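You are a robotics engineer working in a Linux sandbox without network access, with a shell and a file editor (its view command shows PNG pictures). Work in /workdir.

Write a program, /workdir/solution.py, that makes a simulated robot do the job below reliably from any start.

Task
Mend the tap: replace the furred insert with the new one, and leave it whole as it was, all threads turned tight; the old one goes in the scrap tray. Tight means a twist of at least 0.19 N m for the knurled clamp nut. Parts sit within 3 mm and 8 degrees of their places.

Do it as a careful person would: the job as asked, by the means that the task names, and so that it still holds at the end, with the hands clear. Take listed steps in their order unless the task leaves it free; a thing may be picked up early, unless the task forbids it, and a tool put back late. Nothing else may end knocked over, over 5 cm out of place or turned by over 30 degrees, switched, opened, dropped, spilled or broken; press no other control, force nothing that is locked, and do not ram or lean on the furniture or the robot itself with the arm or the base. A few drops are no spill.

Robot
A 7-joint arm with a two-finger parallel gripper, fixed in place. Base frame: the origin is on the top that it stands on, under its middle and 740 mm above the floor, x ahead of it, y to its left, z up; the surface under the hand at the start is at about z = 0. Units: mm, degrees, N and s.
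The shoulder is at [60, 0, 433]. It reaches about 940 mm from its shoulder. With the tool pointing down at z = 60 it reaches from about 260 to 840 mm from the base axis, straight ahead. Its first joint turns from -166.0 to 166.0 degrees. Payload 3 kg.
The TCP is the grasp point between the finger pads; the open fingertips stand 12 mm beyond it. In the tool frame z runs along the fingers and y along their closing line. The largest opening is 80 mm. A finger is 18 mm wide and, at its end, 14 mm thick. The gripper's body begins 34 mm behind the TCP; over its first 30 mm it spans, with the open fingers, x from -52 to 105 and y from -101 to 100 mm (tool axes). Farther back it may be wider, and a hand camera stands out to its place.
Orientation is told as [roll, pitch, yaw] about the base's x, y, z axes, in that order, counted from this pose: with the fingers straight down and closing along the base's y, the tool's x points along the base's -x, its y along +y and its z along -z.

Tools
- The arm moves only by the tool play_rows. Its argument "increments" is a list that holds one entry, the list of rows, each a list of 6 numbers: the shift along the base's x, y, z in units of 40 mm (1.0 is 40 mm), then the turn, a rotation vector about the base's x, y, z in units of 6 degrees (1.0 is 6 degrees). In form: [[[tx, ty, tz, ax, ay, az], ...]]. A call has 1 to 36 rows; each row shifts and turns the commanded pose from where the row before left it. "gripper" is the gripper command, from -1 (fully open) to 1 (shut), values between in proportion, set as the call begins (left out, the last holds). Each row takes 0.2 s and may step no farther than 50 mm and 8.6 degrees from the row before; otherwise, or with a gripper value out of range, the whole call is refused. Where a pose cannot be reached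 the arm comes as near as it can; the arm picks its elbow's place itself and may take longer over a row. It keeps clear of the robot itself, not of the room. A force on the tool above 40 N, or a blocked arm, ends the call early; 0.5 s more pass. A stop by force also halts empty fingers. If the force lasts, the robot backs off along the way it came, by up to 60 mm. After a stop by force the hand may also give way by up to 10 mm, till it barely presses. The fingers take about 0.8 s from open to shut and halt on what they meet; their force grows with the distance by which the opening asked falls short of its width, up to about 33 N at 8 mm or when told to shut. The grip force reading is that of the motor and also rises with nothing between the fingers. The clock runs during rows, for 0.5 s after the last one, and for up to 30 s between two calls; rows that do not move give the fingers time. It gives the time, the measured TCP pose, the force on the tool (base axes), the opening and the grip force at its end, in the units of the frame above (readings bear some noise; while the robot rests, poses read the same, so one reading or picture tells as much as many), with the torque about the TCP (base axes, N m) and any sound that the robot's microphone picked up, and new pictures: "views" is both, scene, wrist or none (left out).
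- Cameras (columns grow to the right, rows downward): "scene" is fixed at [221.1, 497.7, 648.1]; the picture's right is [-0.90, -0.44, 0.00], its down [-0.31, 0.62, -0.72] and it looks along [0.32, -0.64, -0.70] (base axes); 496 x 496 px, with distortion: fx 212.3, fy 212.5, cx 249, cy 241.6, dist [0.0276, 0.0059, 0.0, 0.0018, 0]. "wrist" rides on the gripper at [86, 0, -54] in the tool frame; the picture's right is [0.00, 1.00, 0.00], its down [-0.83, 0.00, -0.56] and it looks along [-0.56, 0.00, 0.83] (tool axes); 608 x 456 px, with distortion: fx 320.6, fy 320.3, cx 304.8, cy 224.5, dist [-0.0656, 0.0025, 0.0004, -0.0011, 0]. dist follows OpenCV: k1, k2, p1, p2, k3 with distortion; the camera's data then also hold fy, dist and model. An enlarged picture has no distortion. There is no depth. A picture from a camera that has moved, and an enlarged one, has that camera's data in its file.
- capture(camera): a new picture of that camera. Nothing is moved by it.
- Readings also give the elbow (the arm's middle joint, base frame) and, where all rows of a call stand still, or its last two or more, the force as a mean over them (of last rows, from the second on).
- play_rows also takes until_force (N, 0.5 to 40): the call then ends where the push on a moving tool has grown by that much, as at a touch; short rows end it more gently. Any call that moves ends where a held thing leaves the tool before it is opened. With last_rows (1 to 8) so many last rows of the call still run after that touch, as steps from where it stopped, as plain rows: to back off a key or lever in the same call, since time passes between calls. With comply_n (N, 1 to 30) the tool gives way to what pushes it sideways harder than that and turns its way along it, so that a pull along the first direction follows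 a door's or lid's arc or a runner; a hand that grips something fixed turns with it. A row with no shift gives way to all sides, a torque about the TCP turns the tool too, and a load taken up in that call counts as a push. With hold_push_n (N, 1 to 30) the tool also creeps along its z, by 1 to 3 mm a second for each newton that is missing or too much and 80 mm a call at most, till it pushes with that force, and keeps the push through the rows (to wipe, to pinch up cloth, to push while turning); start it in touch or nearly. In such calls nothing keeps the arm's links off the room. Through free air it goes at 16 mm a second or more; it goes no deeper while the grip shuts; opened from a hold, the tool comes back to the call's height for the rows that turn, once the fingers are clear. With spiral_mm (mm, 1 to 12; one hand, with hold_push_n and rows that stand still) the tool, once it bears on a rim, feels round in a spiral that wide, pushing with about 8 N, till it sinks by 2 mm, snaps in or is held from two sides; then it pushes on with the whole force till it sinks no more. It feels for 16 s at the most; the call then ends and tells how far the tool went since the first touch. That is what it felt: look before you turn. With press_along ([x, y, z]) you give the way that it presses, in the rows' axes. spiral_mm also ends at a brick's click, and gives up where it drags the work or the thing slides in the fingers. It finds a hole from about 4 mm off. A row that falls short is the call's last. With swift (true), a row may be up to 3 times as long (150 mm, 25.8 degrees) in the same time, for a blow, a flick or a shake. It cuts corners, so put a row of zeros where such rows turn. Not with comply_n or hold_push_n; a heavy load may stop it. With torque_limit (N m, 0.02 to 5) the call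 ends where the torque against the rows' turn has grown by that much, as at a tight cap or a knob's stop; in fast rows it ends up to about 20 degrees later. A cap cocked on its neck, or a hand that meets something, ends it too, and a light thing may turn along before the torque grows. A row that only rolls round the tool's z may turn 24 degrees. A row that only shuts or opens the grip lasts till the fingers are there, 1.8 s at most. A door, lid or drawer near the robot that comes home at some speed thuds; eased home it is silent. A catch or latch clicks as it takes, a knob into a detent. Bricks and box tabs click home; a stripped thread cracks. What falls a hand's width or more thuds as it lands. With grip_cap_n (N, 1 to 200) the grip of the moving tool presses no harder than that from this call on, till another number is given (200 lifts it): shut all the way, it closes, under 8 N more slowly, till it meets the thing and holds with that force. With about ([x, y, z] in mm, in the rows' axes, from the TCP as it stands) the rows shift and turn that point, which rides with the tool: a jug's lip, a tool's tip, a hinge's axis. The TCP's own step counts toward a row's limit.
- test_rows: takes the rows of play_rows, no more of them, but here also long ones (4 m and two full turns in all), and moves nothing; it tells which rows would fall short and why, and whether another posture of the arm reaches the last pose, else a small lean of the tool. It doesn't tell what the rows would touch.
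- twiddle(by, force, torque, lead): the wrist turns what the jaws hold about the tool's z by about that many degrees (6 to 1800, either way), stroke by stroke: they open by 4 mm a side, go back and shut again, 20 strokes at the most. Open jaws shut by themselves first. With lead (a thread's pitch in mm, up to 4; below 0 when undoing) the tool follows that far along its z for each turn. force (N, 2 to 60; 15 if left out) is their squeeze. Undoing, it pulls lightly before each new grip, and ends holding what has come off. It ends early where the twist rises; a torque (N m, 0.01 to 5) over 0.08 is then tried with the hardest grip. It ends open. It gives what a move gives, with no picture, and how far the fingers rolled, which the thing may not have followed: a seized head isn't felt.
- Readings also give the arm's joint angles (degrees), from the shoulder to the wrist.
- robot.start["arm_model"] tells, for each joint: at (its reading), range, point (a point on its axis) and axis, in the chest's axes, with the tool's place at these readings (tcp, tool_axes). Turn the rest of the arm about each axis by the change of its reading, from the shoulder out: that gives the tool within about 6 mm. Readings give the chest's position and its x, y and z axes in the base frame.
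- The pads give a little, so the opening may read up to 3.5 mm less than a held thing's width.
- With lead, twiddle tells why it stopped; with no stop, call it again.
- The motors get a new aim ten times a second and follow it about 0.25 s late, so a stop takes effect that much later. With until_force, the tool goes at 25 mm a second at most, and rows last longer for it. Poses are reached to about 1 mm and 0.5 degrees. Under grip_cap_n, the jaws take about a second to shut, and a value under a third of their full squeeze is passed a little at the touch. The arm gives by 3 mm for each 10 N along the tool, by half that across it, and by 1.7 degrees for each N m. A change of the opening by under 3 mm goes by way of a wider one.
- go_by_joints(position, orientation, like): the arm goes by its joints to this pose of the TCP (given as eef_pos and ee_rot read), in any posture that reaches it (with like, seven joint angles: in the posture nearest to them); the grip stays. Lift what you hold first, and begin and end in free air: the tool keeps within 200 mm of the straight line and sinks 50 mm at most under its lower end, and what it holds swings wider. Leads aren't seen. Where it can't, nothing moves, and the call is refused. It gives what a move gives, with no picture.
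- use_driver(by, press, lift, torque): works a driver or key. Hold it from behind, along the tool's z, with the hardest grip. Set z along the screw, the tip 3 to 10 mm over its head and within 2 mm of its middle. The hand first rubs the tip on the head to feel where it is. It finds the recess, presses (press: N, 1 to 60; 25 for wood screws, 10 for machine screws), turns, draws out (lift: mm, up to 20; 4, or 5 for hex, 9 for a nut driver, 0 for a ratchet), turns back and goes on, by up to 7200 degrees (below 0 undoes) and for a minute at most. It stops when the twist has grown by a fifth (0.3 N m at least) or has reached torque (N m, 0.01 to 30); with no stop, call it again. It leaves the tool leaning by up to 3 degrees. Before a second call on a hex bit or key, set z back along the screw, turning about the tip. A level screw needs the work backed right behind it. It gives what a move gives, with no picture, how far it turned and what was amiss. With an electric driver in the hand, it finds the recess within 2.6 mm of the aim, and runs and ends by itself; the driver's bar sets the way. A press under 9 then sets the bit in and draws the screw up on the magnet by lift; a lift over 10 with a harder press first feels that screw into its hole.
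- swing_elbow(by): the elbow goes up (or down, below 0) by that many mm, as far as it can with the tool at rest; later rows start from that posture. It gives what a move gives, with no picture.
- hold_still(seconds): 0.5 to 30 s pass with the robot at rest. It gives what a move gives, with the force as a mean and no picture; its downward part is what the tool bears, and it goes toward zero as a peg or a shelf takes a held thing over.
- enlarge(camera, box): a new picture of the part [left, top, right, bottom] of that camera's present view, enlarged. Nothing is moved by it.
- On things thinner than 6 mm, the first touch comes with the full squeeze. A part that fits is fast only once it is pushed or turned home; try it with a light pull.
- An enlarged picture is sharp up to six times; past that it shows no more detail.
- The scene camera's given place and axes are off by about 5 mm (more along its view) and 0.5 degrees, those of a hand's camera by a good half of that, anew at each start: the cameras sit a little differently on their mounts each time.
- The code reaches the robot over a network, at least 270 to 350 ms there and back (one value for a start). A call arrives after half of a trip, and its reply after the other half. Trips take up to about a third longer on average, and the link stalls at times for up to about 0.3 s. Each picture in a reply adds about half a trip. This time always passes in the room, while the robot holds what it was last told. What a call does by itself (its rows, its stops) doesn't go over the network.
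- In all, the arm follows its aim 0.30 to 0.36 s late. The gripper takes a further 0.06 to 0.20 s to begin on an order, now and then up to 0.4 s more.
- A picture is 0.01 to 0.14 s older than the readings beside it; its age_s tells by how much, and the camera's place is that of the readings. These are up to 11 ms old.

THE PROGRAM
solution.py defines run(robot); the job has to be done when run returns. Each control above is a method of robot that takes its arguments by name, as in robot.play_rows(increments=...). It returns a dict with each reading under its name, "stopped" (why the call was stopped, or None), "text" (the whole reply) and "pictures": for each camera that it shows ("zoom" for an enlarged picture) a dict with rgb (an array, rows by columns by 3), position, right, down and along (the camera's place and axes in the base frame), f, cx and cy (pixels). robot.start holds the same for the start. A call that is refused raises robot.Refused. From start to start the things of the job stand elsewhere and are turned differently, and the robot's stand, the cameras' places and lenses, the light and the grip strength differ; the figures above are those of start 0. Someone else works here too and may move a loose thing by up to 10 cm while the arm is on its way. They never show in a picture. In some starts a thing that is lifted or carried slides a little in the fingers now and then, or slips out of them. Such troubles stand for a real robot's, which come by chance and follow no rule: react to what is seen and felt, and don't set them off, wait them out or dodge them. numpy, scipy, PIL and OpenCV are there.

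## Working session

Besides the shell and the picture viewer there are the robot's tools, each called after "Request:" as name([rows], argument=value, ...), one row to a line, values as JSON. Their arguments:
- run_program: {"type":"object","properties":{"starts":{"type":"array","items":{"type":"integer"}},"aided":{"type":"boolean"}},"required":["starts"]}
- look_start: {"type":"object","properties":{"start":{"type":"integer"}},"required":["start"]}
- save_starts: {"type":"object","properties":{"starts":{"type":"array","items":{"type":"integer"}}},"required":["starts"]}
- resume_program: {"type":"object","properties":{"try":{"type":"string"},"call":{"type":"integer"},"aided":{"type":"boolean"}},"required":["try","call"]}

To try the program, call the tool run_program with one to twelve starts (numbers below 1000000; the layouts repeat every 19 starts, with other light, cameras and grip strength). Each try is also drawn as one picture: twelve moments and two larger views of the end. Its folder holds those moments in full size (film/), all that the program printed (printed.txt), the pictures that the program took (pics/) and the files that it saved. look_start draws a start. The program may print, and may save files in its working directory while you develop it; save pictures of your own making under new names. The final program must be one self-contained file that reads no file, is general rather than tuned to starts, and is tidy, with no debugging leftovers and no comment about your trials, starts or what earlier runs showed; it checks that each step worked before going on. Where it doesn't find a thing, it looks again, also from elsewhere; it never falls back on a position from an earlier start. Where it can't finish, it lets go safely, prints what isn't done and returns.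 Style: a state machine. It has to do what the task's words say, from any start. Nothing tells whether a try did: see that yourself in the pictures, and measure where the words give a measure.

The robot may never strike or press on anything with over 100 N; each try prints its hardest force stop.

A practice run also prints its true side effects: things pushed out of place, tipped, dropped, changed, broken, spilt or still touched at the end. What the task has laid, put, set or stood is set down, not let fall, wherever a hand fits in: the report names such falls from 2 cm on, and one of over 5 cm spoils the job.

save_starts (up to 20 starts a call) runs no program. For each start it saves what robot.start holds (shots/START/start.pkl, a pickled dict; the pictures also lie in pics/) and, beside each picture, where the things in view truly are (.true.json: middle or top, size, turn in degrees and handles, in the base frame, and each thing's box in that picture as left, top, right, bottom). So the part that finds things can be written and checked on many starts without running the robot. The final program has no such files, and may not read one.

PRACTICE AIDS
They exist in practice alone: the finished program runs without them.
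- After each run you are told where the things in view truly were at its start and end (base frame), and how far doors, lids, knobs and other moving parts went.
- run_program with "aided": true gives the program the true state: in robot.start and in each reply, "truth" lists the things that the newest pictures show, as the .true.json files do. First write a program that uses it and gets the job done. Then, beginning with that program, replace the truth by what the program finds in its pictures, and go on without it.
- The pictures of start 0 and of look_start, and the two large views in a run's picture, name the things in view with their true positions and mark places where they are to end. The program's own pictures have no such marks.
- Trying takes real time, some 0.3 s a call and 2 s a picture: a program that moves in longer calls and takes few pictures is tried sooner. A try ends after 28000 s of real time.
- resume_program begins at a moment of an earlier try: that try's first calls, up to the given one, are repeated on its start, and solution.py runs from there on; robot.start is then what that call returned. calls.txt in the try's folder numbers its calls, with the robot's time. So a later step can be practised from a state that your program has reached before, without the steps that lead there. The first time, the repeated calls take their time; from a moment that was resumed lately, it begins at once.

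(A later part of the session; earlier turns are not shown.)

```bash
cd /workdir && sed -n 138,150p runs/024_start45/calls.txt | cut -c1-250; echo; sed -n '/== fit clamp/,$p' runs/024_start44/log.txt | cut -c1-330 | head -30; echo; sed -n '/== grasp cartridge/,$p' runs/024_start49/log.txt | grep -v "   test" | sed -n '/== fit new/,$p' | cut -c1-230 | sed -n 8,60p
```

```text
138 307.4 s play_rows
139 309.6 s play_rows
140 310.8 s test_rows
141 316.2 s play_rows
142 316.6 s capture
143 318.2 s test_rows
144 320.1 s play_rows
145 322.1 s play_rows
146 325.6 s play_rows
147 327.7 s play_rows
148 329.3 s play_rows
149 329.6 s enlarge
150 330.6 s test_rows

== fit clamp nut tries 0
193  n27  t 413.9 p [456.4, -423.8, 254.8] e [1.3 0.1 0. ] r [0.2, -0.3, 119.9] F [0.6, -0.6, -1.8] Mz -0.03 w 47.5 f 28.5 j7 -206.2  
194    pic 035_fit_nutz
    locate_held clamp nut guess (455.3 -422.3 198.0 y119.8 t0.4) -> (455.7 -423.3 198.9 y119.8 t0.4) [0.89, 0.88] TRUE [456.0, -423.0, 226.0] y0.0 t0
195  n5  t 416.6 p [455.6, -422.5, 242.1] e [0.9 0.4 0.2] r [0.2, -0.2, 120.4] F [-0.4, 0.1, -2.0] Mz -0.01 w 47.5 f 29.3 j7 -207.1  
196  n35 {'until_f': 5} t 424.4 p [456.9, -422.2, 155.5] e [ 1.9  0.5 12.6] r [0.2, -0.2, 119.8] F [-0.1, -0.8, -1.9] Mz 0.0 w 47.5 f 28.9 j7 -208.9 STOP stopped in row 34: the force on the tool changed b 
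197  n6 {'until_f': 10} t 426.1 p [456.9, -422.2, 155.5] e [ 1.9  0.5 12.6] r [0.2, -0.2, 119.8] F [-0.2, -0.3, -1.6] Mz 0.0 w 47.5 f 29.0 j7 -209.0 STOP stopped in row 4: the force on the tool changed by 
198  n10 {'hold_pu': 6, 'spiral_': 3} t 436.7 p [454.5, -422.6, 152.2] e [-0.5  0.1 -3.3] r [0.5, -0.3, 119.7] F [1.5, 2.5, -1.3] Mz 0.01 w 47.5 f 28.9 j7 -209.0  ['out of reach, approached as far as the arm can: row 10 (row 10: joint 1, 7 at its end (1 is at the shoulder); short by 0.0 mm and 0.0 degrees)', 'the tool went since
!! Setback a pose was out of reach
== back_off clamp nut tries 1
== lift clamp nut tries 1
199  n21 {'until_f': 15} t 441.9 p [453.7, -423.6, 248.6] e [-0.8 -1.   0.7] r [0.7, -0.3, 119.7] F [-0.1, 1.0, -2.8] Mz -0.02 w 47.5 f 28.7 j7 -206.2  
== fit clamp nut tries 1
200  n4  t 444.0 p [453.3, -423.8, 254.5] e [-1.4 -0.9  0.6] r [0.3, 0.0, 120.2] F [0.2, 0.5, -2.6] Mz 0.02 w 47.5 f 28.8 j7 -206.7  
201    pic 036_fit_nutz
    locate_held clamp nut guess (452.7 -423.6 198.6 y120.1 t0.1) -> (453.8 -425.0 199.5 y120.1 t0.1) [0.75, 0.87] TRUE [453.0, -423.0, 226.0] y0.0 t2
202  n5  t 446.7 p [453.5, -422.0, 241.9] e [-0.  -0.5  0.9] r [0.2, 0.0, 120.2] F [-1.0, -0.2, -1.3] Mz 0.02 w 47.5 f 29.4 j7 -207.1  
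203  n35 {'until_f': 5} t 454.1 p [454.5, -421.9, 156.8] e [ 1.  -0.3 14.8] r [0.9, 0.4, 119.8] F [0.4, 0.4, -2.4] Mz 0.01 w 47.5 f 29.1 j7 -208.6 STOP stopped in row 33: the force on the tool changed b ['out of reach, approached as far as the arm can: row 33 (row 33: joint 1, 7 at its end (1 is at the shoulder); short by 4.0 mm
!! Setback stopped in row 33: the force on the tool changed by as much as was asked; the commanded pose now lies on the row's line, as far along as the tool got
== back_off clamp nut tries 2
== lift clamp nut tries 2
204  n20 {'until_f': 15} t 459.2 p [453.9, -422.2, 246.5] e [ 0.4 -0.6 -0.5] r [0.9, 0.4, 119.9] F [1.0, -0.2, -1.6] Mz -0.02 w 47.5 f 29.4 j7 -205.7  
== fit clamp nut tries 2
205  n4  t 461.1 p [454.9, -422.2, 253.5] e [ 1.4 -0.7  0.5] r [0.9, 0.4, 119.8] F [-0.4, -0.7, -2.7] Mz -0.02 w 47.5 f 28.8 j7 -205.4  
206    pic 037_fit_nutz
    locate_held clamp nut guess (455.1 -424.0 198.5 y119.7 t0.8) -> (455.0 -425.1 198.3 y119.7 t0.8) [0.64, 0.71] TRUE [454.0, -423.0, 225.0] y0.0 t4
207  n5  t 463.9 p [453.9, -420.2, 241.9] e [0.3 0.1 0.7] r [0.9, 0.4, 119.9] F [-0.3, -0.8, -1.1] Mz -0.01 w 47.5 f 29.1 j7 -206.1  
208  n35 {'until_f': 5} t 471.4 p [454.8, -421.4, 156.8] e [ 1.1 -1.1 14.6] r [0.9, 0.4, 119.9] F [0.4, -0.5, -1.1] Mz -0.02 w 47.5 f 28.9 j7 -208.6 STOP stopped in row 33: the force on the tool changed b 
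209  n6 {'until_f': 10} t 473.5 p [454.1, -422.4, 150.7] e [ 0.4 -2.1  8.5] r [0.9, 0.5, 119.8] F [-1.9, -5.0, -3.2] Mz 0.0 w 47.5 f 29.2 j7 -209.0 STOP stopped in row 6: the force on the tool changed by 
210  n2  t 474.9 p [454.1, -422.4, 150.7] e [ 0.5 -2.1  0. ] r [0.9, 0.5, 119.8] F [-0.9, -7.3, -3.0] Mz 0.03 w 47.5 f 29.0 j7 -209.0  

165  n1 {'gripper': -0.44} t 359.8 p [144.3, 464.9, 112.5] e [1.2 0.1 0. ] r [-0.1, 0.1, 90.3] F [-0.2, 0.8, -0.2] Mz 0.0 w 57.3 f 0.0 j7 -58.7  
== check new insert tries 0
166  n3  t 361.4 p [143.9, 465.0, 177.6] e [0.8 0.2 0.1] r [-0.1, 0.0, 90.2] F [-0.3, 0.8, -0.5] Mz 0.0 w 57.3 f 0.0 j7 -51.8  
167    pic 030_check_newz
    locate new insert guess (142.6 465.4 88.0 y-134.9 t0.0) -> (142.8 465.4 88.0 y-134.8 t0.0) [0.91, 0.15] TRUE [143.0, 465.0, 102.0] y45.0 t0
== look cartridge tries 0
    grasp pose (162.1 335.8 46.5 y120.3 t0.0) twist 47 room 25
169  n9 {'gripper': -1.0} t 365.7 p [162.9, 336.0, 112.3] e [0.8 0.2 0.8] r [-0.1, 0.1, 120.3] F [0.4, -0.3, 0.5] Mz 0.0 w 79.5 f 0.1 j7 -105.4  
170    pic 031_look_cartridgez
    locate cartridge guess (162.1 335.8 0.0 y30.3 t0.0) -> (162.2 335.8 0.0 y30.3 t0.0) [0.89] TRUE [162.0, 336.0, 36.0] y29.0 t0
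== grasp cartridge tries 0
    grasp pose (162.2 335.8 46.5 y120.3 t0.0) twist 47 room 25
172  n4 {'gripper': -0.24} t 369.5 p [164.1, 335.6, 89.1] e [ 1.9 -0.2  0.6] r [-0.2, 0.0, 120.3] F [-0.3, -0.6, 0.4] Mz 0.0 w 49.9 f 0.1 j7 -110.8  
173  n5  t 371.6 p [162.9, 335.4, 73.2] e [ 0.7 -0.4 -0.3] r [-0.1, 0.0, 120.3] F [0.2, -1.1, 0.3] Mz 0.03 w 49.9 f 0.1 j7 -113.6  
174  n8 {'until_f': 10} t 374.2 p [163.4, 336.5, 45.9] e [ 1.   0.8 -0.6] r [-0.1, 0.0, 120.3] F [-0.3, 1.0, 0.3] Mz 0.01 w 49.9 f 0.0 j7 -117.5  
175  n1 {'gripper': 1.0} t 375.9 p [163.2, 336.6, 45.9] e [ 0.8  0.9 -0.6] r [-0.1, 0.0, 120.3] F [0.1, -0.6, 0.4] Mz -0.01 w 23.3 f 33.1 j7 -117.4  
== lift cartridge tries 0
176  n6 {'until_f': 15} t 378.1 p [163.6, 335.2, 71.9] e [ 1.2 -0.5  0.4] r [-0.1, 0.0, 120.3] F [-0.2, -0.5, -0.2] Mz 0.0 w 23.3 f 33.0 j7 -114.0  
== fit cartridge tries 0
177  n10  t 380.7 p [157.4, 376.1, 178.7] e [ 14.7 -89.4   0.8] r [0.1, 0.1, 125.4] F [-0.4, 0.6, 0.2] Mz -0.01 w 0.0 f 24.8 j7 -87.9 STOP stopped in row 8: the held thing left the tool; th ['heard: thud']
!! Slipped the cartridge slipped from the fingers
== after_slip cartridge tries 1
178  n3  t 382.3 p [157.5, 375.9, 178.7] e [ 0.1 -0.2  0. ] r [0.1, 0.1, 125.3] F [0.0, -0.6, 0.2] Mz -0.02 w 0.0 f 25.6 j7 -87.8  
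179  n1 {'gripper': -0.24} t 383.9 p [157.5, 375.9, 178.6] e [ 0.1 -0.2 -0.1] r [0.1, 0.1, 125.3] F [-0.3, 0.4, -0.5] Mz 0.02 w 49.9 f 0.1 j7 -87.8  
180  n11 {'until_f': 15} t 387.2 p [157.6, 375.3, 228.3] e [ 0.2 -0.8 -0.4] r [0.2, 0.1, 125.3] F [0.2, 0.7, 0.0] Mz -0.01 w 49.9 f 0.0 j7 -80.4  
== search cartridge tries 1
181  n6  t 389.5 p [158.1, 375.3, 349.7] e [ 0.6 -0.5 -0.3] r [0.1, 0.1, 125.3] F [-1.3, -0.5, -0.2] Mz 0.02 w 49.9 f 0.0 j7 -78.6  
182  n8  t 392.1 p [157.7, 375.5, 349.3] e [ 0.2 -0.3 -0.7] r [0.0, 0.2, -104.7] F [0.8, -0.5, 0.9] Mz 0.01 w 49.9 f 0.0 j7 -194.0  
183    pic 032_search_cartridge
184  n7  t 395.1 p [157.9, 375.5, 350.6] e [ 0.4 -0.3  0.6] r [0.1, 0.1, 165.1] F [-0.3, 0.3, -0.2] Mz 0.0 w 49.9 f 0.1 j7 -113.0  
185    pic 033_search_cartridge
186  n7  t 398.2 p [157.4, 375.3, 349.3] e [-0.1 -0.5 -0.7] r [0.0, 0.0, 75.0] F [0.0, -0.1, 0.2] Mz 0.0 w 49.9 f 0.1 j7 -28.4  
187    pic 034_search_cartridge
188  n7  t 401.2 p [157.3, 375.3, 349.3] e [-0.2 -0.5 -0.7] r [0.0, -0.2, -14.8] F [-0.4, 0.2, -0.2] Mz 0.01 w 49.9 f 0.1 j7 61.2  
189    pic 035_search_cartridge
    grasp pose (337.8 703.2 46.5 y140.4 t0.0) twist 72 room 3
191  n31 {'gripper': -1.0} t 410.4 p [338.2, 702.5, 110.8] e [ 0.4 -0.7 -0.7] r [0.1, -0.1, 140.1] F [-0.1, 0.0, 0.5] Mz -0.02 w 79.6 f 0.1 j7 -50.9  
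192    pic 036_search_cartridgez
    locate cartridge guess (337.8 703.2 0.0 y35.4 t0.0) -> None [0.41] TRUE [124.0, 265.0, 18.0] y-40.0 t90
    grasp pose (282.6 398.8 46.5 y110.4 t0.0) twist 50 room 6
194  n10 {'gripper': -1.0} t 414.8 p [282.7, 398.5, 111.8] e [ 0.1 -0.3  0.3] r [0.1, -0.3, 110.2] F [0.3, 0.2, -0.1] Mz -0.02 w 79.6 f 0.1 j7 -2.5  
195    pic 037_search_cartridgez
    locate cartridge guess (282.6 398.8 0.0 y35.4 t0.0) -> None [0.24, 0.04] TRUE [124.0, 265.0, 18.0] y-40.0 t90
    grasp pose (132.9 396.6 46.5 y95.4 t0.0) twist 16 room -7
197  n6 {'gripper': -1.0} t 418.5 p [131.7, 396.4, 109.3] e [-1.2 -0.2 -2.2] r [0.2, 0.0, 95.0] F [-0.6, 0.6, -0.8] Mz 0.06 w 79.6 f 0.0 j7 37.3  
198    pic 038_search_cartridgez
    locate cartridge guess (132.9 396.6 0.0 y35.4 t0.0) -> None [0.19, 0.09] TRUE [124.0, 265.0, 18.0] y-40.0 t90
199  n16  t 423.8 p [283.6, 464.5, 349.4] e [ 1.  -0.9 -0.6] r [0.1, -0.1, 80.0] F [0.5, -0.5, 0.1] Mz -0.01 w 79.6 f 0.1 j7 9.4  
200  n7  t 426.2 p [282.7, 465.2, 349.0] e [ 0.1 -0.2 -1. ] r [0.1, -0.1, -26.3] F [0.1, -1.0, 0.2] Mz 0.01 w 79.6 f 0.0 j7 94.0  
201    pic 039_search_cartridge
202  n7  t 429.3 p [282.2, 465.4, 349.9] e [-0.4 -0.  -0.1] r [0.0, -0.1, 64.4] F [-1.0, 0.4, 0.4] Mz -0.01 w 79.6 f 0.1 j7 21.5  
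203    pic 040_search_cartridge
204  n7  t 432.3 p [282.3, 465.2, 349.7] e [-0.3 -0.2 -0.3] r [0.0, -0.2, 154.3] F [-0.3, 0.6, 0.6] Mz -0.02 w 79.6 f 0.0 j7 -54.9  
```

```bash
cd /workdir && grep -n -B8 -A45 "!! Slipped" runs/024_start46/log.txt | cut -c1-210 | head -120
```

```text
127-103  n1 {'gripper': -0.57} t 227.6 p [278.9, 620.4, 152.3] e [ 1.2  0.1 -0.1] r [-0.2, 0.0, -119.2] F [-0.5, -0.2, -0.6] Mz -0.03 w 62.7 f 0.1 j7 -182.9  
128-104  n13  t 231.2 p [278.2, 620.2, 152.8] e [ 0.5 -0.1  0.4] r [0.1, 0.2, 0.5] F [0.2, 0.2, -1.3] Mz 0.0 w 62.7 f 0.1 j7 37.7  
129-105  n3  t 232.8 p [279.1, 619.4, 151.4] e [ 1.2 -0.7  0.2] r [0.1, 0.3, 0.8] F [0.5, 0.0, 0.7] Mz 0.01 w 62.7 f 0.1 j7 37.3  
130-106  n1 {'gripper': 1.0} t 234.9 p [278.8, 620.0, 151.3] e [0.5 0.1 0. ] r [0.2, 0.2, 0.8] F [-0.1, 5.3, 0.5] Mz -0.01 w 47.5 f 42.5 j7 37.3  
131-107  n13  t 238.5 p [277.3, 619.6, 152.2] e [-1.  -0.3 -0.3] r [0.2, -0.2, -119.5] F [-0.1, -2.0, 0.0] Mz -0.02 w 47.5 f 42.8 j7 -182.4  
132-108  n7 {'until_f': 10} t 241.0 p [277.9, 619.2, 164.3] e [-0.4 -0.7 -0.2] r [0.1, 0.0, -119.7] F [-1.2, 0.3, -1.8] Mz -0.01 w 47.5 f 42.6 j7 -181.9  
133-== lift clamp nut tries 0
134-109  n19 {'until_f': 15} t 243.8 p [277.6, 620.0, 197.9] e [ -0.7   0.1 -51.6] r [0.1, -0.1, -119.3] F [0.3, 0.2, -0.2] Mz 0.0 w 0.0 f 29.4 j7 -181.0 STOP stopped in row 10: the held thing left the tool; t 
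135:!! Slipped the clamp nut slipped from the fingers
136-== after_slip clamp nut tries 1
137-110  n3  t 245.5 p [277.6, 620.0, 197.8] e [ 0.   0.  -0.1] r [0.1, -0.1, -119.3] F [-0.2, 0.6, 0.1] Mz -0.02 w 0.0 f 29.2 j7 -181.0  
138-111  n1 {'gripper': -0.84} t 247.5 p [277.6, 620.0, 197.8] e [ 0.   0.  -0.1] r [0.1, -0.1, -119.3] F [0.3, 0.5, 0.2] Mz 0.02 w 73.3 f 0.0 j7 -181.0  
139-112  n11 {'until_f': 15} t 250.8 p [277.0, 619.2, 246.8] e [-0.6 -0.8 -1.1] r [0.1, -0.1, -119.3] F [1.0, -0.4, 0.7] Mz 0.0 w 73.3 f 0.1 j7 -179.2  
140-== search clamp nut tries 1
141-    grasp pose (277.9 620.1 150.5 y119.9 t0.0) twist 49 room 200
142-114  n20 {'gripper': -1.0} t 256.3 p [277.7, 620.5, 215.5] e [-0.2  0.4  0. ] r [0.1, -0.2, 120.0] F [-0.9, 0.0, 0.2] Mz 0.02 w 79.3 f 0.0 j7 -70.8  
143-115    pic 022_search_nutz
144-    locate clamp nut guess (277.9 620.1 94.0 y-90.1 t0.0) -> (278.0 619.7 94.0 y-90.1 t0.0) [0.82, 0.23] TRUE [278.0, 620.0, 122.0] y31.0 t0
145-== grasp clamp nut tries 1
146-    grasp pose (278.0 619.7 150.5 y119.9 t0.0) twist 49 room 200
147-117  n4 {'gripper': -0.84} t 259.4 p [278.7, 620.8, 192.5] e [0.7 1.1 0. ] r [0.1, -0.2, 120.0] F [-0.4, -0.7, -0.5] Mz 0.0 w 73.8 f 0.0 j7 -71.4  
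148-118  n5  t 261.4 p [277.4, 618.6, 177.0] e [-0.6 -1.1 -0.5] r [0.1, -0.2, 120.0] F [0.2, 0.1, 0.3] Mz -0.04 w 73.8 f 0.1 j7 -71.9  
149-119  n8 {'until_f': 10} t 264.1 p [277.5, 619.7, 149.3] e [-0.3  0.4 -1.2] r [0.1, -0.3, 120.0] F [0.3, -0.2, 0.6] Mz -0.01 w 73.8 f 0.1 j7 -73.2  
150-120  n1 {'gripper': 1.0} t 266.3 p [277.9, 619.9, 149.4] e [ 0.1  0.6 -1.1] r [0.0, -0.2, 120.0] F [0.7, 0.2, -0.1] Mz -0.03 w 47.7 f 43.1 j7 -73.2  
151-== lift clamp nut tries 1
152-121  n21 {'until_f': 15} t 267.8 p [277.9, 619.8, 149.4] e [  0.1   0.5 -99.1] r [0.0, -0.1, 120.0] F [0.2, -0.7, 0.8] Mz -0.03 w 47.7 f 43.1 j7 -72.9 STOP stopped in row 3: the force on the tool changed by
153-!! Setback the clamp nut is caught
154-== back_off clamp nut tries 2
155-== lift clamp nut tries 2
156-122  n21 {'until_f': 15} t 269.3 p [277.9, 619.8, 149.5] e [  0.1   0.5 -97.9] r [0.0, -0.2, 120.0] F [-1.0, 0.4, 0.1] Mz -0.05 w 47.7 f 42.8 j7 -72.7 STOP stopped in row 3: the force on the tool changed by
157-!! Setback the clamp nut is caught
158-== back_off clamp nut tries 3
159-== lift clamp nut tries 3
160-123  n21 {'until_f': 15} t 270.8 p [277.9, 619.8, 149.5] e [  0.1   0.5 -97.9] r [0.0, -0.2, 120.0] F [0.8, 0.2, 0.5] Mz -0.03 w 47.7 f 43.0 j7 -72.5 STOP stopped in row 3: the force on the tool changed by 
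161-!! Setback the clamp nut is caught
162-== back_off clamp nut tries 4
163-== lift clamp nut tries 4
164-124  n21 {'until_f': 15} t 272.3 p [278.0, 619.7, 149.6] e [  0.2   0.4 -97.8] r [0.0, -0.2, 120.0] F [0.5, 1.4, 0.3] Mz 0.0 w 47.7 f 43.1 j7 -72.3 STOP stopped in row 3: the force on the tool changed by 
165-!! Setback the clamp nut is caught
166-== back_off clamp nut tries 5
167-== lift clamp nut tries 5
168-125  n21 {'until_f': 15} t 273.8 p [277.8, 619.1, 149.8] e [ -0.   -0.2 -97.6] r [-0.1, -0.3, 120.0] F [0.6, 2.6, 0.4] Mz 0.0 w 47.7 f 43.0 j7 -72.3 STOP stopped in row 3: the force on the tool changed by 
169-!! Setback the clamp nut is caught
170-== back_off clamp nut tries 6
171-== lift clamp nut tries 6
172-126  n21 {'until_f': 15} t 279.1 p [278.4, 619.0, 247.1] e [ 0.6 -0.3 -0.3] r [0.0, -0.2, 120.0] F [-0.6, -0.3, -1.7] Mz 0.0 w 47.7 f 42.4 j7 -68.7  
173-== park clamp nut tries 6
174-128  n23  t 285.2 p [416.7, 447.2, 124.8] e [-1.7  2.  -0.6] r [-0.1, -0.3, 30.0] F [1.0, 0.2, -2.9] Mz 0.01 w 47.7 f 42.5 j7 -15.3  
175-129  n24 {'until_f': 4} t 290.5 p [418.8, 445.3, 56.3] e [ 0.4  0.1 10.9] r [-0.1, -0.3, 30.0] F [-0.4, -0.6, -2.2] Mz 0.0 w 47.7 f 43.0 j7 -18.6 STOP stopped in row 21: the force on the tool changed b 
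176-130  n1 {'gripper': -0.79} t 291.9 p [418.8, 445.5, 56.6] e [0.4 0.3 0.3] r [-0.1, -0.3, 30.0] F [0.3, 0.3, 0.5] Mz 0.03 w 71.4 f 0.0 j7 -18.6  
177-== check clamp nut tries 6
178-131  n3  t 293.5 p [417.2, 444.2, 121.5] e [-1.2 -1.   0.2] r [-0.1, -0.3, 30.0] F [-0.9, 1.2, 0.6] Mz -0.03 w 71.4 f 0.1 j7 -15.7  
179-132    pic 023_check_nutz
180-    locate clamp nut guess (418.7 445.1 0.0 y179.9 t0.0) -> (419.8 445.7 0.0 y179.9 t0.0) [0.88, 0.15] TRUE [420.0, 446.0, 28.0] y-60.0 t0
```

```bash
cd /workdir && grep -n -B7 -A14 "!! Slipped" runs/024_start55/log.txt | cut -c1-210 | head -70; grep -B12 -A22 "!! Setback" runs/024_start54/log.txt | cut -c1-210 | grep -v "^[0-9]*  n"
```

```text
222-172  n5  t 354.7 p [250.0, -281.2, 72.1] e [ 0.5  0.2 -1.4] r [0.0, 0.1, -15.2] F [-0.1, 0.0, 0.7] Mz 0.02 w 49.7 f 0.1 j7 -109.5  
223-173  n8 {'until_f': 10} t 357.2 p [249.6, -281.2, 46.4] e [-0.1  0.2 -0.1] r [0.0, 0.1, -15.2] F [0.4, 0.4, 0.2] Mz 0.01 w 49.7 f 0.0 j7 -117.6  
224-174  n1 {'gripper': 1.0} t 358.8 p [249.5, -281.1, 46.4] e [-0.2  0.3 -0.1] r [0.0, 0.1, -15.2] F [0.7, 0.1, 1.3] Mz 0.02 w 23.9 f 37.1 j7 -117.5  
225-== lift cartridge tries 0
226-175  n6 {'until_f': 15} t 360.9 p [249.2, -281.1, 70.3] e [-0.5  0.3 -1.2] r [0.0, 0.1, -15.2] F [0.5, -0.2, -1.3] Mz 0.0 w 23.9 f 37.1 j7 -110.5  
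227-== fit cartridge tries 0
228-176  n13  t 363.4 p [279.7, -301.3, 179.2] e [-174.1  121.     0.8] r [0.0, 0.1, -12.0] F [-0.2, 0.3, -0.6] Mz 0.0 w 0.0 f 28.9 j7 -63.7 STOP stopped in row 8: the held thing left the tool; th 
229:!! Slipped the cartridge slipped from the fingers
230-== after_slip cartridge tries 1
231-177  n3  t 364.9 p [279.1, -301.5, 179.4] e [-0.6 -0.2  0.2] r [0.1, 0.1, -12.1] F [-0.6, -0.5, -0.4] Mz 0.0 w 0.0 f 28.9 j7 -63.6  
232-178  n1 {'gripper': -0.24} t 366.7 p [279.1, -301.5, 179.3] e [-0.6 -0.2  0.1] r [0.1, 0.1, -12.1] F [0.6, 0.0, 0.6] Mz 0.0 w 49.9 f 0.0 j7 -63.7  
233-179  n11 {'until_f': 15} t 369.8 p [279.7, -302.0, 228.7] e [ 0.  -0.7 -0.5] r [0.0, 0.2, -12.1] F [-0.3, -0.4, 0.4] Mz -0.02 w 49.9 f 0.1 j7 -25.6  
234-== search cartridge tries 1
235-180  n6  t 372.1 p [278.9, -302.3, 349.3] e [-0.9 -1.  -0.7] r [0.1, 0.1, -12.1] F [0.7, 0.1, 0.3] Mz -0.01 w 49.9 f 0.1 j7 -17.6  
236-181  n8  t 374.6 p [278.9, -301.5, 349.2] e [-0.9 -0.2 -0.8] r [0.1, -0.1, -144.3] F [-1.4, -0.6, 0.2] Mz 0.0 w 49.9 f 0.0 j7 100.4  
237-182    pic 032_search_cartridge
238-183  n7  t 377.5 p [278.7, -301.3, 349.6] e [-1.1  0.  -0.4] r [0.1, 0.0, -54.0] F [-0.5, -0.1, 0.0] Mz 0.03 w 49.9 f 0.0 j7 18.8  
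239-184    pic 033_search_cartridge
240-185  n7  t 380.4 p [278.4, -300.5, 349.8] e [-1.4  0.8 -0.2] r [0.1, 0.0, 36.1] F [0.2, -0.1, -0.8] Mz -0.01 w 49.9 f 0.0 j7 -59.8  
241-186    pic 034_search_cartridge
242-187  n7  t 383.3 p [279.0, -301.3, 349.0] e [-0.8  0.  -1. ] r [0.1, -0.1, 126.1] F [-0.1, 0.5, -0.1] Mz 0.01 w 49.9 f 0.0 j7 -139.3  
243-188    pic 035_search_cartridge
--
249-    grasp pose (256.5 -261.1 46.5 y-11.7 t0.0) twist 41 room 39
250-193  n4 {'gripper': -0.24} t 396.3 p [255.6, -262.3, 87.9] e [-0.9 -1.2 -0.6] r [-0.1, 0.0, -11.7] F [0.1, -0.6, 0.1] Mz 0.01 w 50.2 f 0.0 j7 -108.7  
251-194  n5  t 398.2 p [256.1, -261.3, 72.1] e [-0.4 -0.2 -1.4] r [-0.1, 0.0, -11.8] F [0.2, -0.9, -0.9] Mz -0.01 w 50.2 f 0.1 j7 -114.6  
252-195  n8 {'until_f': 10} t 400.8 p [255.9, -260.4, 46.2] e [-0.5  0.8 -0.3] r [-0.1, 0.1, -11.7] F [1.0, -0.1, 0.4] Mz -0.02 w 50.2 f 0.1 j7 -122.6  
253-196  n1 {'gripper': 1.0} t 402.3 p [256.0, -260.4, 46.2] e [-0.4  0.8 -0.3] r [-0.1, 0.0, -11.8] F [-0.2, 0.9, 0.0] Mz 0.0 w 23.5 f 37.1 j7 -122.5  
254-== lift cartridge tries 1
255-197  n7 {'until_f': 15} t 404.7 p [255.9, -262.2, 72.0] e [-0.5 -1.   0.5] r [-0.1, 0.0, -11.8] F [-1.1, 0.8, -0.7] Mz 0.0 w 13.3 f 37.3 j7 -114.8  
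256:!! Slipped the cartridge slipped from the fingers
257-== after_slip cartridge tries 2
258-198  n3  t 406.2 p [255.9, -262.1, 72.2] e [-0.5 -0.9  0.7] r [-0.1, 0.0, -11.8] F [0.2, -0.8, 0.1] Mz 0.0 w 13.3 f 37.3 j7 -114.7  
259-199  n21 {'until_f': 4} t 407.9 p [255.8, -261.8, 65.6] e [-0.6 -0.6 51.6] r [-0.1, 0.0, -11.8] F [-0.6, -0.1, 0.3] Mz 0.0 w 13.3 f 36.6 j7 -117.0 STOP stopped in row 5: the force on the tool changed by 
260-200  n1 {'gripper': -0.24} t 409.7 p [255.8, -261.8, 65.5] e [-0.6 -0.6 -0.1] r [-0.1, 0.0, -11.8] F [0.4, 0.4, 0.2] Mz -0.03 w 49.0 f 0.0 j7 -117.0  
261-201  n11 {'until_f': 15} t 412.8 p [255.5, -261.9, 114.6] e [-0.9 -0.7 -1. ] r [-0.1, 0.0, -11.7] F [0.4, -0.4, 0.8] Mz 0.08 w 49.0 f 0.0 j7 -97.2  
262-== search cartridge tries 2
263-202  n11  t 417.4 p [255.9, -261.6, 349.4] e [-0.6  0.8 -0.6] r [0.1, 0.0, -11.8] F [-0.3, -1.1, 0.2] Mz -0.04 w 49.0 f 0.1 j7 -81.3  
264-203  n8  t 419.9 p [256.0, -262.5, 349.3] e [-0.5 -0.1 -0.7] r [0.2, -0.1, -143.5] F [-0.9, -0.2, 0.0] Mz 0.03 w 49.0 f 0.1 j7 39.8  
265-204    pic 037_search_cartridge
266-205  n7  t 422.8 p [256.3, -262.9, 349.5] e [-0.2 -0.5 -0.5] r [0.3, 0.0, -53.1] F [-0.3, -0.4, -1.2] Mz 0.01 w 49.0 f 0.1 j7 -44.4  
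267-206    pic 038_search_cartridge
268-207  n7  t 425.6 p [256.0, -262.8, 349.7] e [-0.5 -0.4 -0.3] r [0.1, -0.1, 36.9] F [0.2, -0.1, 0.4] Mz 0.03 w 49.0 f 0.1 j7 -124.8  
269-208    pic 039_search_cartridge
270-209  n7  t 428.5 p [255.7, -263.0, 349.6] e [-0.8 -0.6 -0.4] r [0.0, -0.1, 126.8] F [0.0, 0.0, 0.5] Mz 0.0 w 49.0 f 0.0 j7 -203.2  
    locate shroud guess (301.5 -510.6 0.0 y119.8 t0.0) -> (301.4 -510.1 0.0 y119.8 t0.0) [0.88] TRUE [301.0, -511.0, 33.0] y118.0 t0
== look clamp nut tries 0
== find_axis clamp nut tries 0
75    pic 018_find_axis_nutz
77    pic 019_find_axis_nutz
79    pic 020_find_axis_nutz
81    pic 021_find_axis_nutz
!! Setback the clamp nut was not seen on the tap
   tap (71.3 -620.3 0.0 y90.0 t0.0) tray (42.7 -310.5 0.0 y89.8 t0.0) new (86.8 -455.0 0.0 y0.0 t0.0) cam [-1.54  0.42  0.49 -0.55 -0.12 -0.05] TRUE [301.0, -511.0, 33.0] y118.0 t0 cpu 0.6
== back_off clamp nut tries 1
== look clamp nut tries 1
== find_axis clamp nut tries 1
85    pic 022_find_axis_nutz
87    pic 023_find_axis_nutz
89    pic 024_find_axis_nutz
91    pic 025_find_axis_nutz
   tap (71.7 -620.0 0.0 y90.0 t0.0) tray (42.7 -310.5 0.0 y89.8 t0.0) new (86.8 -455.0 0.0 y0.0 t0.0) cam [-2.65 -0.73  1.15 -0.66  0.    0.06] TRUE [301.0, -511.0, 33.0] y118.0 t0 cpu 0.7
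== unscrew clamp nut tries 1
```

```bash
cd /workdir && wc -l src/*.py && cat build.sh && cat src/a_geometry.py src/b_things.py
```

```text
  149 src/a_geometry.py
   76 src/b_things.py
  296 src/c_vision.py
  215 src/d_arm.py
  189 src/e_bench.py
  364 src/f_job.py
   68 src/z_dev.py
 1357 total
#!/bin/bash
# build.sh [dev|final]
cat src/[a-y]_*.py > mend.py
[ "$1" = dev ] && cat mend.py src/z_dev.py > solution.py
[ "$1" = final ] && cp mend.py solution.py
python3 -c "import mend"
"""Mends a mixer tap: strips it, swaps the furred insert and builds it up again.

Units are mm, degrees, N and s. Poses are 4 x 4 matrices in the base frame.
"""
import math
from dataclasses import dataclass, field
from itertools import chain

import cv2
import numpy as np
from numpy.linalg import inv, norm
from scipy import ndimage
from scipy.spatial.transform import Rotation


# ---------------------------------------------------------------- geometry

def pose(place=(0, 0, 0), yaw=0.0, pitch=0.0, roll=0.0):
    matrix = np.eye(4)
    matrix[:3, :3] = Rotation.from_euler("xyz", [roll, pitch, yaw], degrees=True).as_matrix()
    matrix[:len(place), 3] = place
    return matrix


def nudge(change):
    """The pose made of a shift and a rotation vector in degrees."""
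    matrix = pose(change[:3])
    matrix[:3, :3] = Rotation.from_rotvec(change[3:], degrees=True).as_matrix()
    return matrix


def raised(matrix, z):
    return pose((0, 0, z)) @ matrix


def moved_to(matrix, place):
    moved = matrix.copy()
    moved[:len(place), 3] = place
    return moved


def apart(a, b):
    """The level distance between two poses."""
    return norm(a[:2, 3] - b[:2, 3])


def apply(matrix, points):
    return np.asarray(points, float) @ matrix[:3, :3].T + matrix[:3, 3]


def wrap(angle, period=360.0):
    return (angle + period / 2) % period - period / 2


def yaw_of(matrix):
    return math.degrees(math.atan2(matrix[1, 0], matrix[0, 0]))


def tilt_of(matrix):
    return math.degrees(math.acos(np.clip(matrix[2, 2], -1, 1)))


def heading(angle):
    return np.array([math.cos(math.radians(angle)), math.sin(math.radians(angle))])


def circle(radius, z, x=0.0, y=0.0):
    """Points of a level circle, each with its tangent."""
    a = np.linspace(0, 2 * np.pi, int(np.clip(3 * radius, 12, 64)), endpoint=False)
    c, s = np.cos(a), np.sin(a)
    return np.c_[x + radius * c, y + radius * s, z + 0 * a, -s, c, 0 * a]


def line(start, end, spacing=2.0):
    """Points of a straight edge, each with its tangent."""
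    start, end = np.array(start, float), np.array(end, float)
    length = norm(end - start)
    share = np.linspace(0, 1, int(np.clip(length / spacing, 5, 40)) + 2)[1:-1, None]
    return np.hstack([start + share * (end - start), 0 * share + (end - start) / length])


def rectangle(x0, x1, y, z, corner=0.0, spacing=2.0):
    """The four sides of a level rectangle, without its rounded corners."""
    return [line((x0 + corner, -y, z), (x1 - corner, -y, z), spacing),
            line((x1, corner - y, z), (x1, y - corner, z), spacing),
            line((x1 - corner, y, z), (x0 + corner, y, z), spacing),
            line((x0, y - corner, z), (x0, corner - y, z), spacing)]


class Shape:
    """A thing's look: its sharp edges, and the solids that may hide them.

    drums are (radius, bottom, top) about the z axis, blocks (x0, x1, half width, bottom, top).
    """

    def __init__(self, edges=(), drums=(), blocks=()):
        self.edges, self.drums, self.blocks = list(edges), list(drums), list(blocks)

    def __add__(self, other):
        return Shape(self.edges + other.edges, self.drums + other.drums,
                     self.blocks + other.blocks)

    def raised(self, z):
        return Shape([edge + [0, 0, z, 0, 0, 0] for edge in self.edges],
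                     [(r, z0 + z, z1 + z) for r, z0, z1 in self.drums],
                     [(x0, x1, y, z0 + z, z1 + z) for x0, x1, y, z0, z1 in self.blocks])

    def bare(self):
        """The solids alone."""
        return Shape([], self.drums, self.blocks)

    def boxes(self):
        """The solids' bounding boxes, each as two opposite corners."""
        return ([((-r, -r, z0), (r, r, z1)) for r, z0, z1 in self.drums]
                + [((x0, -y, z0), (x1, y, z1)) for x0, x1, y, z0, z1 in self.blocks])

    def outline(self):
        """Points all over the outside."""
        rings = [circle(r, z) for r, z0, z1 in self.drums for z in np.arange(z1, z0, -20)]
        rims = [side for x0, x1, y, _, z1 in self.blocks for side in rectangle(x0, x1, y, z1)]
        return np.vstack(self.edges + rings + rims)[::3, :3]

    def seen_from(self, eye):
        """The edge points that can be seen from a place, with their tangents."""
        edges = np.vstack(self.edges)
        return edges[~self.hides(edges[:, :3], eye)]

    def hides(self, points, eye, skin=0.4):
        ray = eye - points
        ray[np.abs(ray) < 1e-6] = 1e-6

        def span(axis, low, high):
            ends = (np.array([[low + skin], [high - skin]]) - points[:, axis]) / ray[:, axis]
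            return ends.min(0), ends.max(0)

        def crossed(*spans):
            enter, leave = zip(*spans)
            return np.maximum(np.max(enter, 0), 0) < np.minimum(np.min(leave, 0), 1)

        hidden = np.zeros(len(points), bool)
        flat = (ray[:, :2] ** 2).sum(1)
        nearest = -(points[:, :2] * ray[:, :2]).sum(1) / flat
        miss = ((points[:, :2] + nearest[:, None] * ray[:, :2]) ** 2).sum(1)
        for radius, z0, z1 in self.drums:
            half = np.sqrt(np.maximum((radius - skin) ** 2 - miss, 0) / flat)
            hidden |= crossed((nearest - half, nearest + half), span(2, z0, z1))
        for x0, x1, y, z0, z1 in self.blocks:
            hidden |= crossed(span(0, x0, x1), span(1, -y, y), span(2, z0, z1))
        return hidden


# ---------------------------------------------------------------- the things

# The tap's origin is on the table under its column, with x along the spout.
# A part's origin is the middle of its foot.
PLATE = Shape(rectangle(-73.2, 134, 59, 6.7, 3) + [circle(31.8, 12.2)]
              + [circle(6.1, 8.6, x, y) for x in (-60.2, 119.4) for y in (-45, 45)],
              drums=[(28, 8, 87.5)], blocks=[(-73, 134, 59, 0, 6.5), (0, 126, 13.5, 50, 70)])
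SPOUT = Shape(rectangle(30, 125, 12.5, 68)[:3])
SEAT = Shape([circle(20.7, 98), circle(18.6, 98.9), circle(27.7, 87.7)], drums=[(20.7, 88, 98)])
INSERT = Shape([circle(17.45, 20.85), circle(17.4, 0), circle(4, 21.3, 0, 10.5),
                circle(4, 21.3, 0, -10.5)] + rectangle(-7.9, 7.9, 3, 26.9, 0.7),
               drums=[(17.4, 0, 21)], blocks=[(-7.9, 7.9, 3, 21, 27)])
STEM = Shape(rectangle(-4.93, 4.93, 4.93, 71.2, 0.7)
             + [line((x, y, 50), (x, y, 70)) for x in (-4.93, 4.93) for y in (-4.93, 4.93)],
             blocks=[(-5, 5, 5, 45, 71.2)])
BOSS = STEM + Shape([circle(11.65, 45.15)], drums=[(11.9, 30, 45)])
CARTRIDGE = BOSS + Shape([circle(17.6, 0.5), circle(17.6, 7.1), circle(17.6, 11.8),
                          circle(18.95, 23.4), circle(18.85, 30.75)],
                         drums=[(17.6, 0, 24), (18.9, 23.4, 30.7)])
NUT = Shape([circle(23.95, 0), circle(23.95, 54.3), circle(23, 55.45), circle(13.25, 55.35)],
            drums=[(23.95, 0, 54.5)])
SHROUD = Shape([circle(27.8, 0), circle(25.75, 62.35), circle(13.45, 65.35)],
               drums=[(27.8, 0, 57), (25.7, 57, 62.3)])
RING = Shape([circle(16.35, 0), circle(16.45, 7.15), circle(8.65, 8)], drums=[(16.35, 0, 7.2)])
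LEVER = Shape([circle(18.7, 0), circle(16.9, 23.85)] + rectangle(20, 90.5, 7.1, 20.4, 1)[:3]
              + rectangle(20, 90, 8.8, 18, 1)[::2],
              drums=[(18.7, 0, 22)], blocks=[(0, 91, 7.5, 10, 20)])
WHOLE = PLATE + SPOUT + SHROUD.raised(88) + RING.raised(156).bare() + LEVER.raised(163)
TRAY = Shape(rectangle(-64.7, 64.7, 54.7, 23, 12) + rectangle(-60.5, 60.5, 50.5, 25, 9))
TRAY_FLOOR = 4.0

# Weights for the logarithms of red, green and blue: on that colour the sum is 1 over the table's.
BLUE = (-4.5, 0.0, 4.5)
GREEN = (-6.0, 12.0, -6.0)


@dataclass(eq=False)
class Thing:
    """A loose thing: its look, how it is held and fitted, and where it is thought to be."""
    name: str
    shape: Shape
    radius: float
    height: float
    period: int = 0       # the turn after which it looks the same; 0 if it is round
    seat: float = 0.0     # the height of its foot as it sits loose in the tap
    mouth: float = 0.0    # the height that its foot must clear on the way in or out
    grip: float = 0.0     # the TCP's height over its foot
    width: float = 0.0    # the opening that holds it
    tint: tuple = None
    likeness: float = 0.7  # the share of its edges that a picture must show
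    keeps_turn: bool = True  # whether it goes back turned just as it came out
    rest: np.ndarray = field(default_factory=pose)  # how it lies on a level surface
    sag: np.ndarray = field(default_factory=pose)   # from its seat to its place in the whole tap
    pose: np.ndarray = None

    def fitted(self, tap):
        return raised(tap, self.seat) @ self.sag


class Things:
    def __init__(self):
        self.lever = Thing("lever", LEVER, 60, 26, 360, 164.5, 182, 14.5, 37.4, likeness=0.5,
                           rest=pose((0, 0, 2.5), pitch=7), sag=pose(pitch=3))
        self.ring = Thing("heat stop ring", RING, 17, 8, 0, 156, 182, 13.5, 31.7)
        self.shroud = Thing("shroud", SHROUD, 28, 66, 0, 88, 182, 63, 55, likeness=0.6)
        self.nut = Thing("clamp nut", NUT, 24, 56, 0, 94, 182, 56.5, 47.6, likeness=0.6,
                         keeps_turn=False, sag=pose((0, 0, -5)))
        self.cartridge = Thing("cartridge", CARTRIDGE, 19, 72, 90, 110, 116, 46.5, 23.5)
        self.old = Thing("furred insert", INSERT, 18, 28, 180, 88, 99, 24.5, 33.6)
        self.new = Thing("new insert", INSERT, 18, 28, 180, 88, 99, 24.5, 33.6, BLUE,
                         keeps_turn=False)
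        self.tray = Thing("scrap tray", TRAY, 85, 25, 180, tint=GREEN, likeness=0.4)
        self.stack = [self.lever, self.ring, self.shroud, self.nut, self.cartridge]
        self.all = self.stack + [self.old, self.new, self.tray]
```

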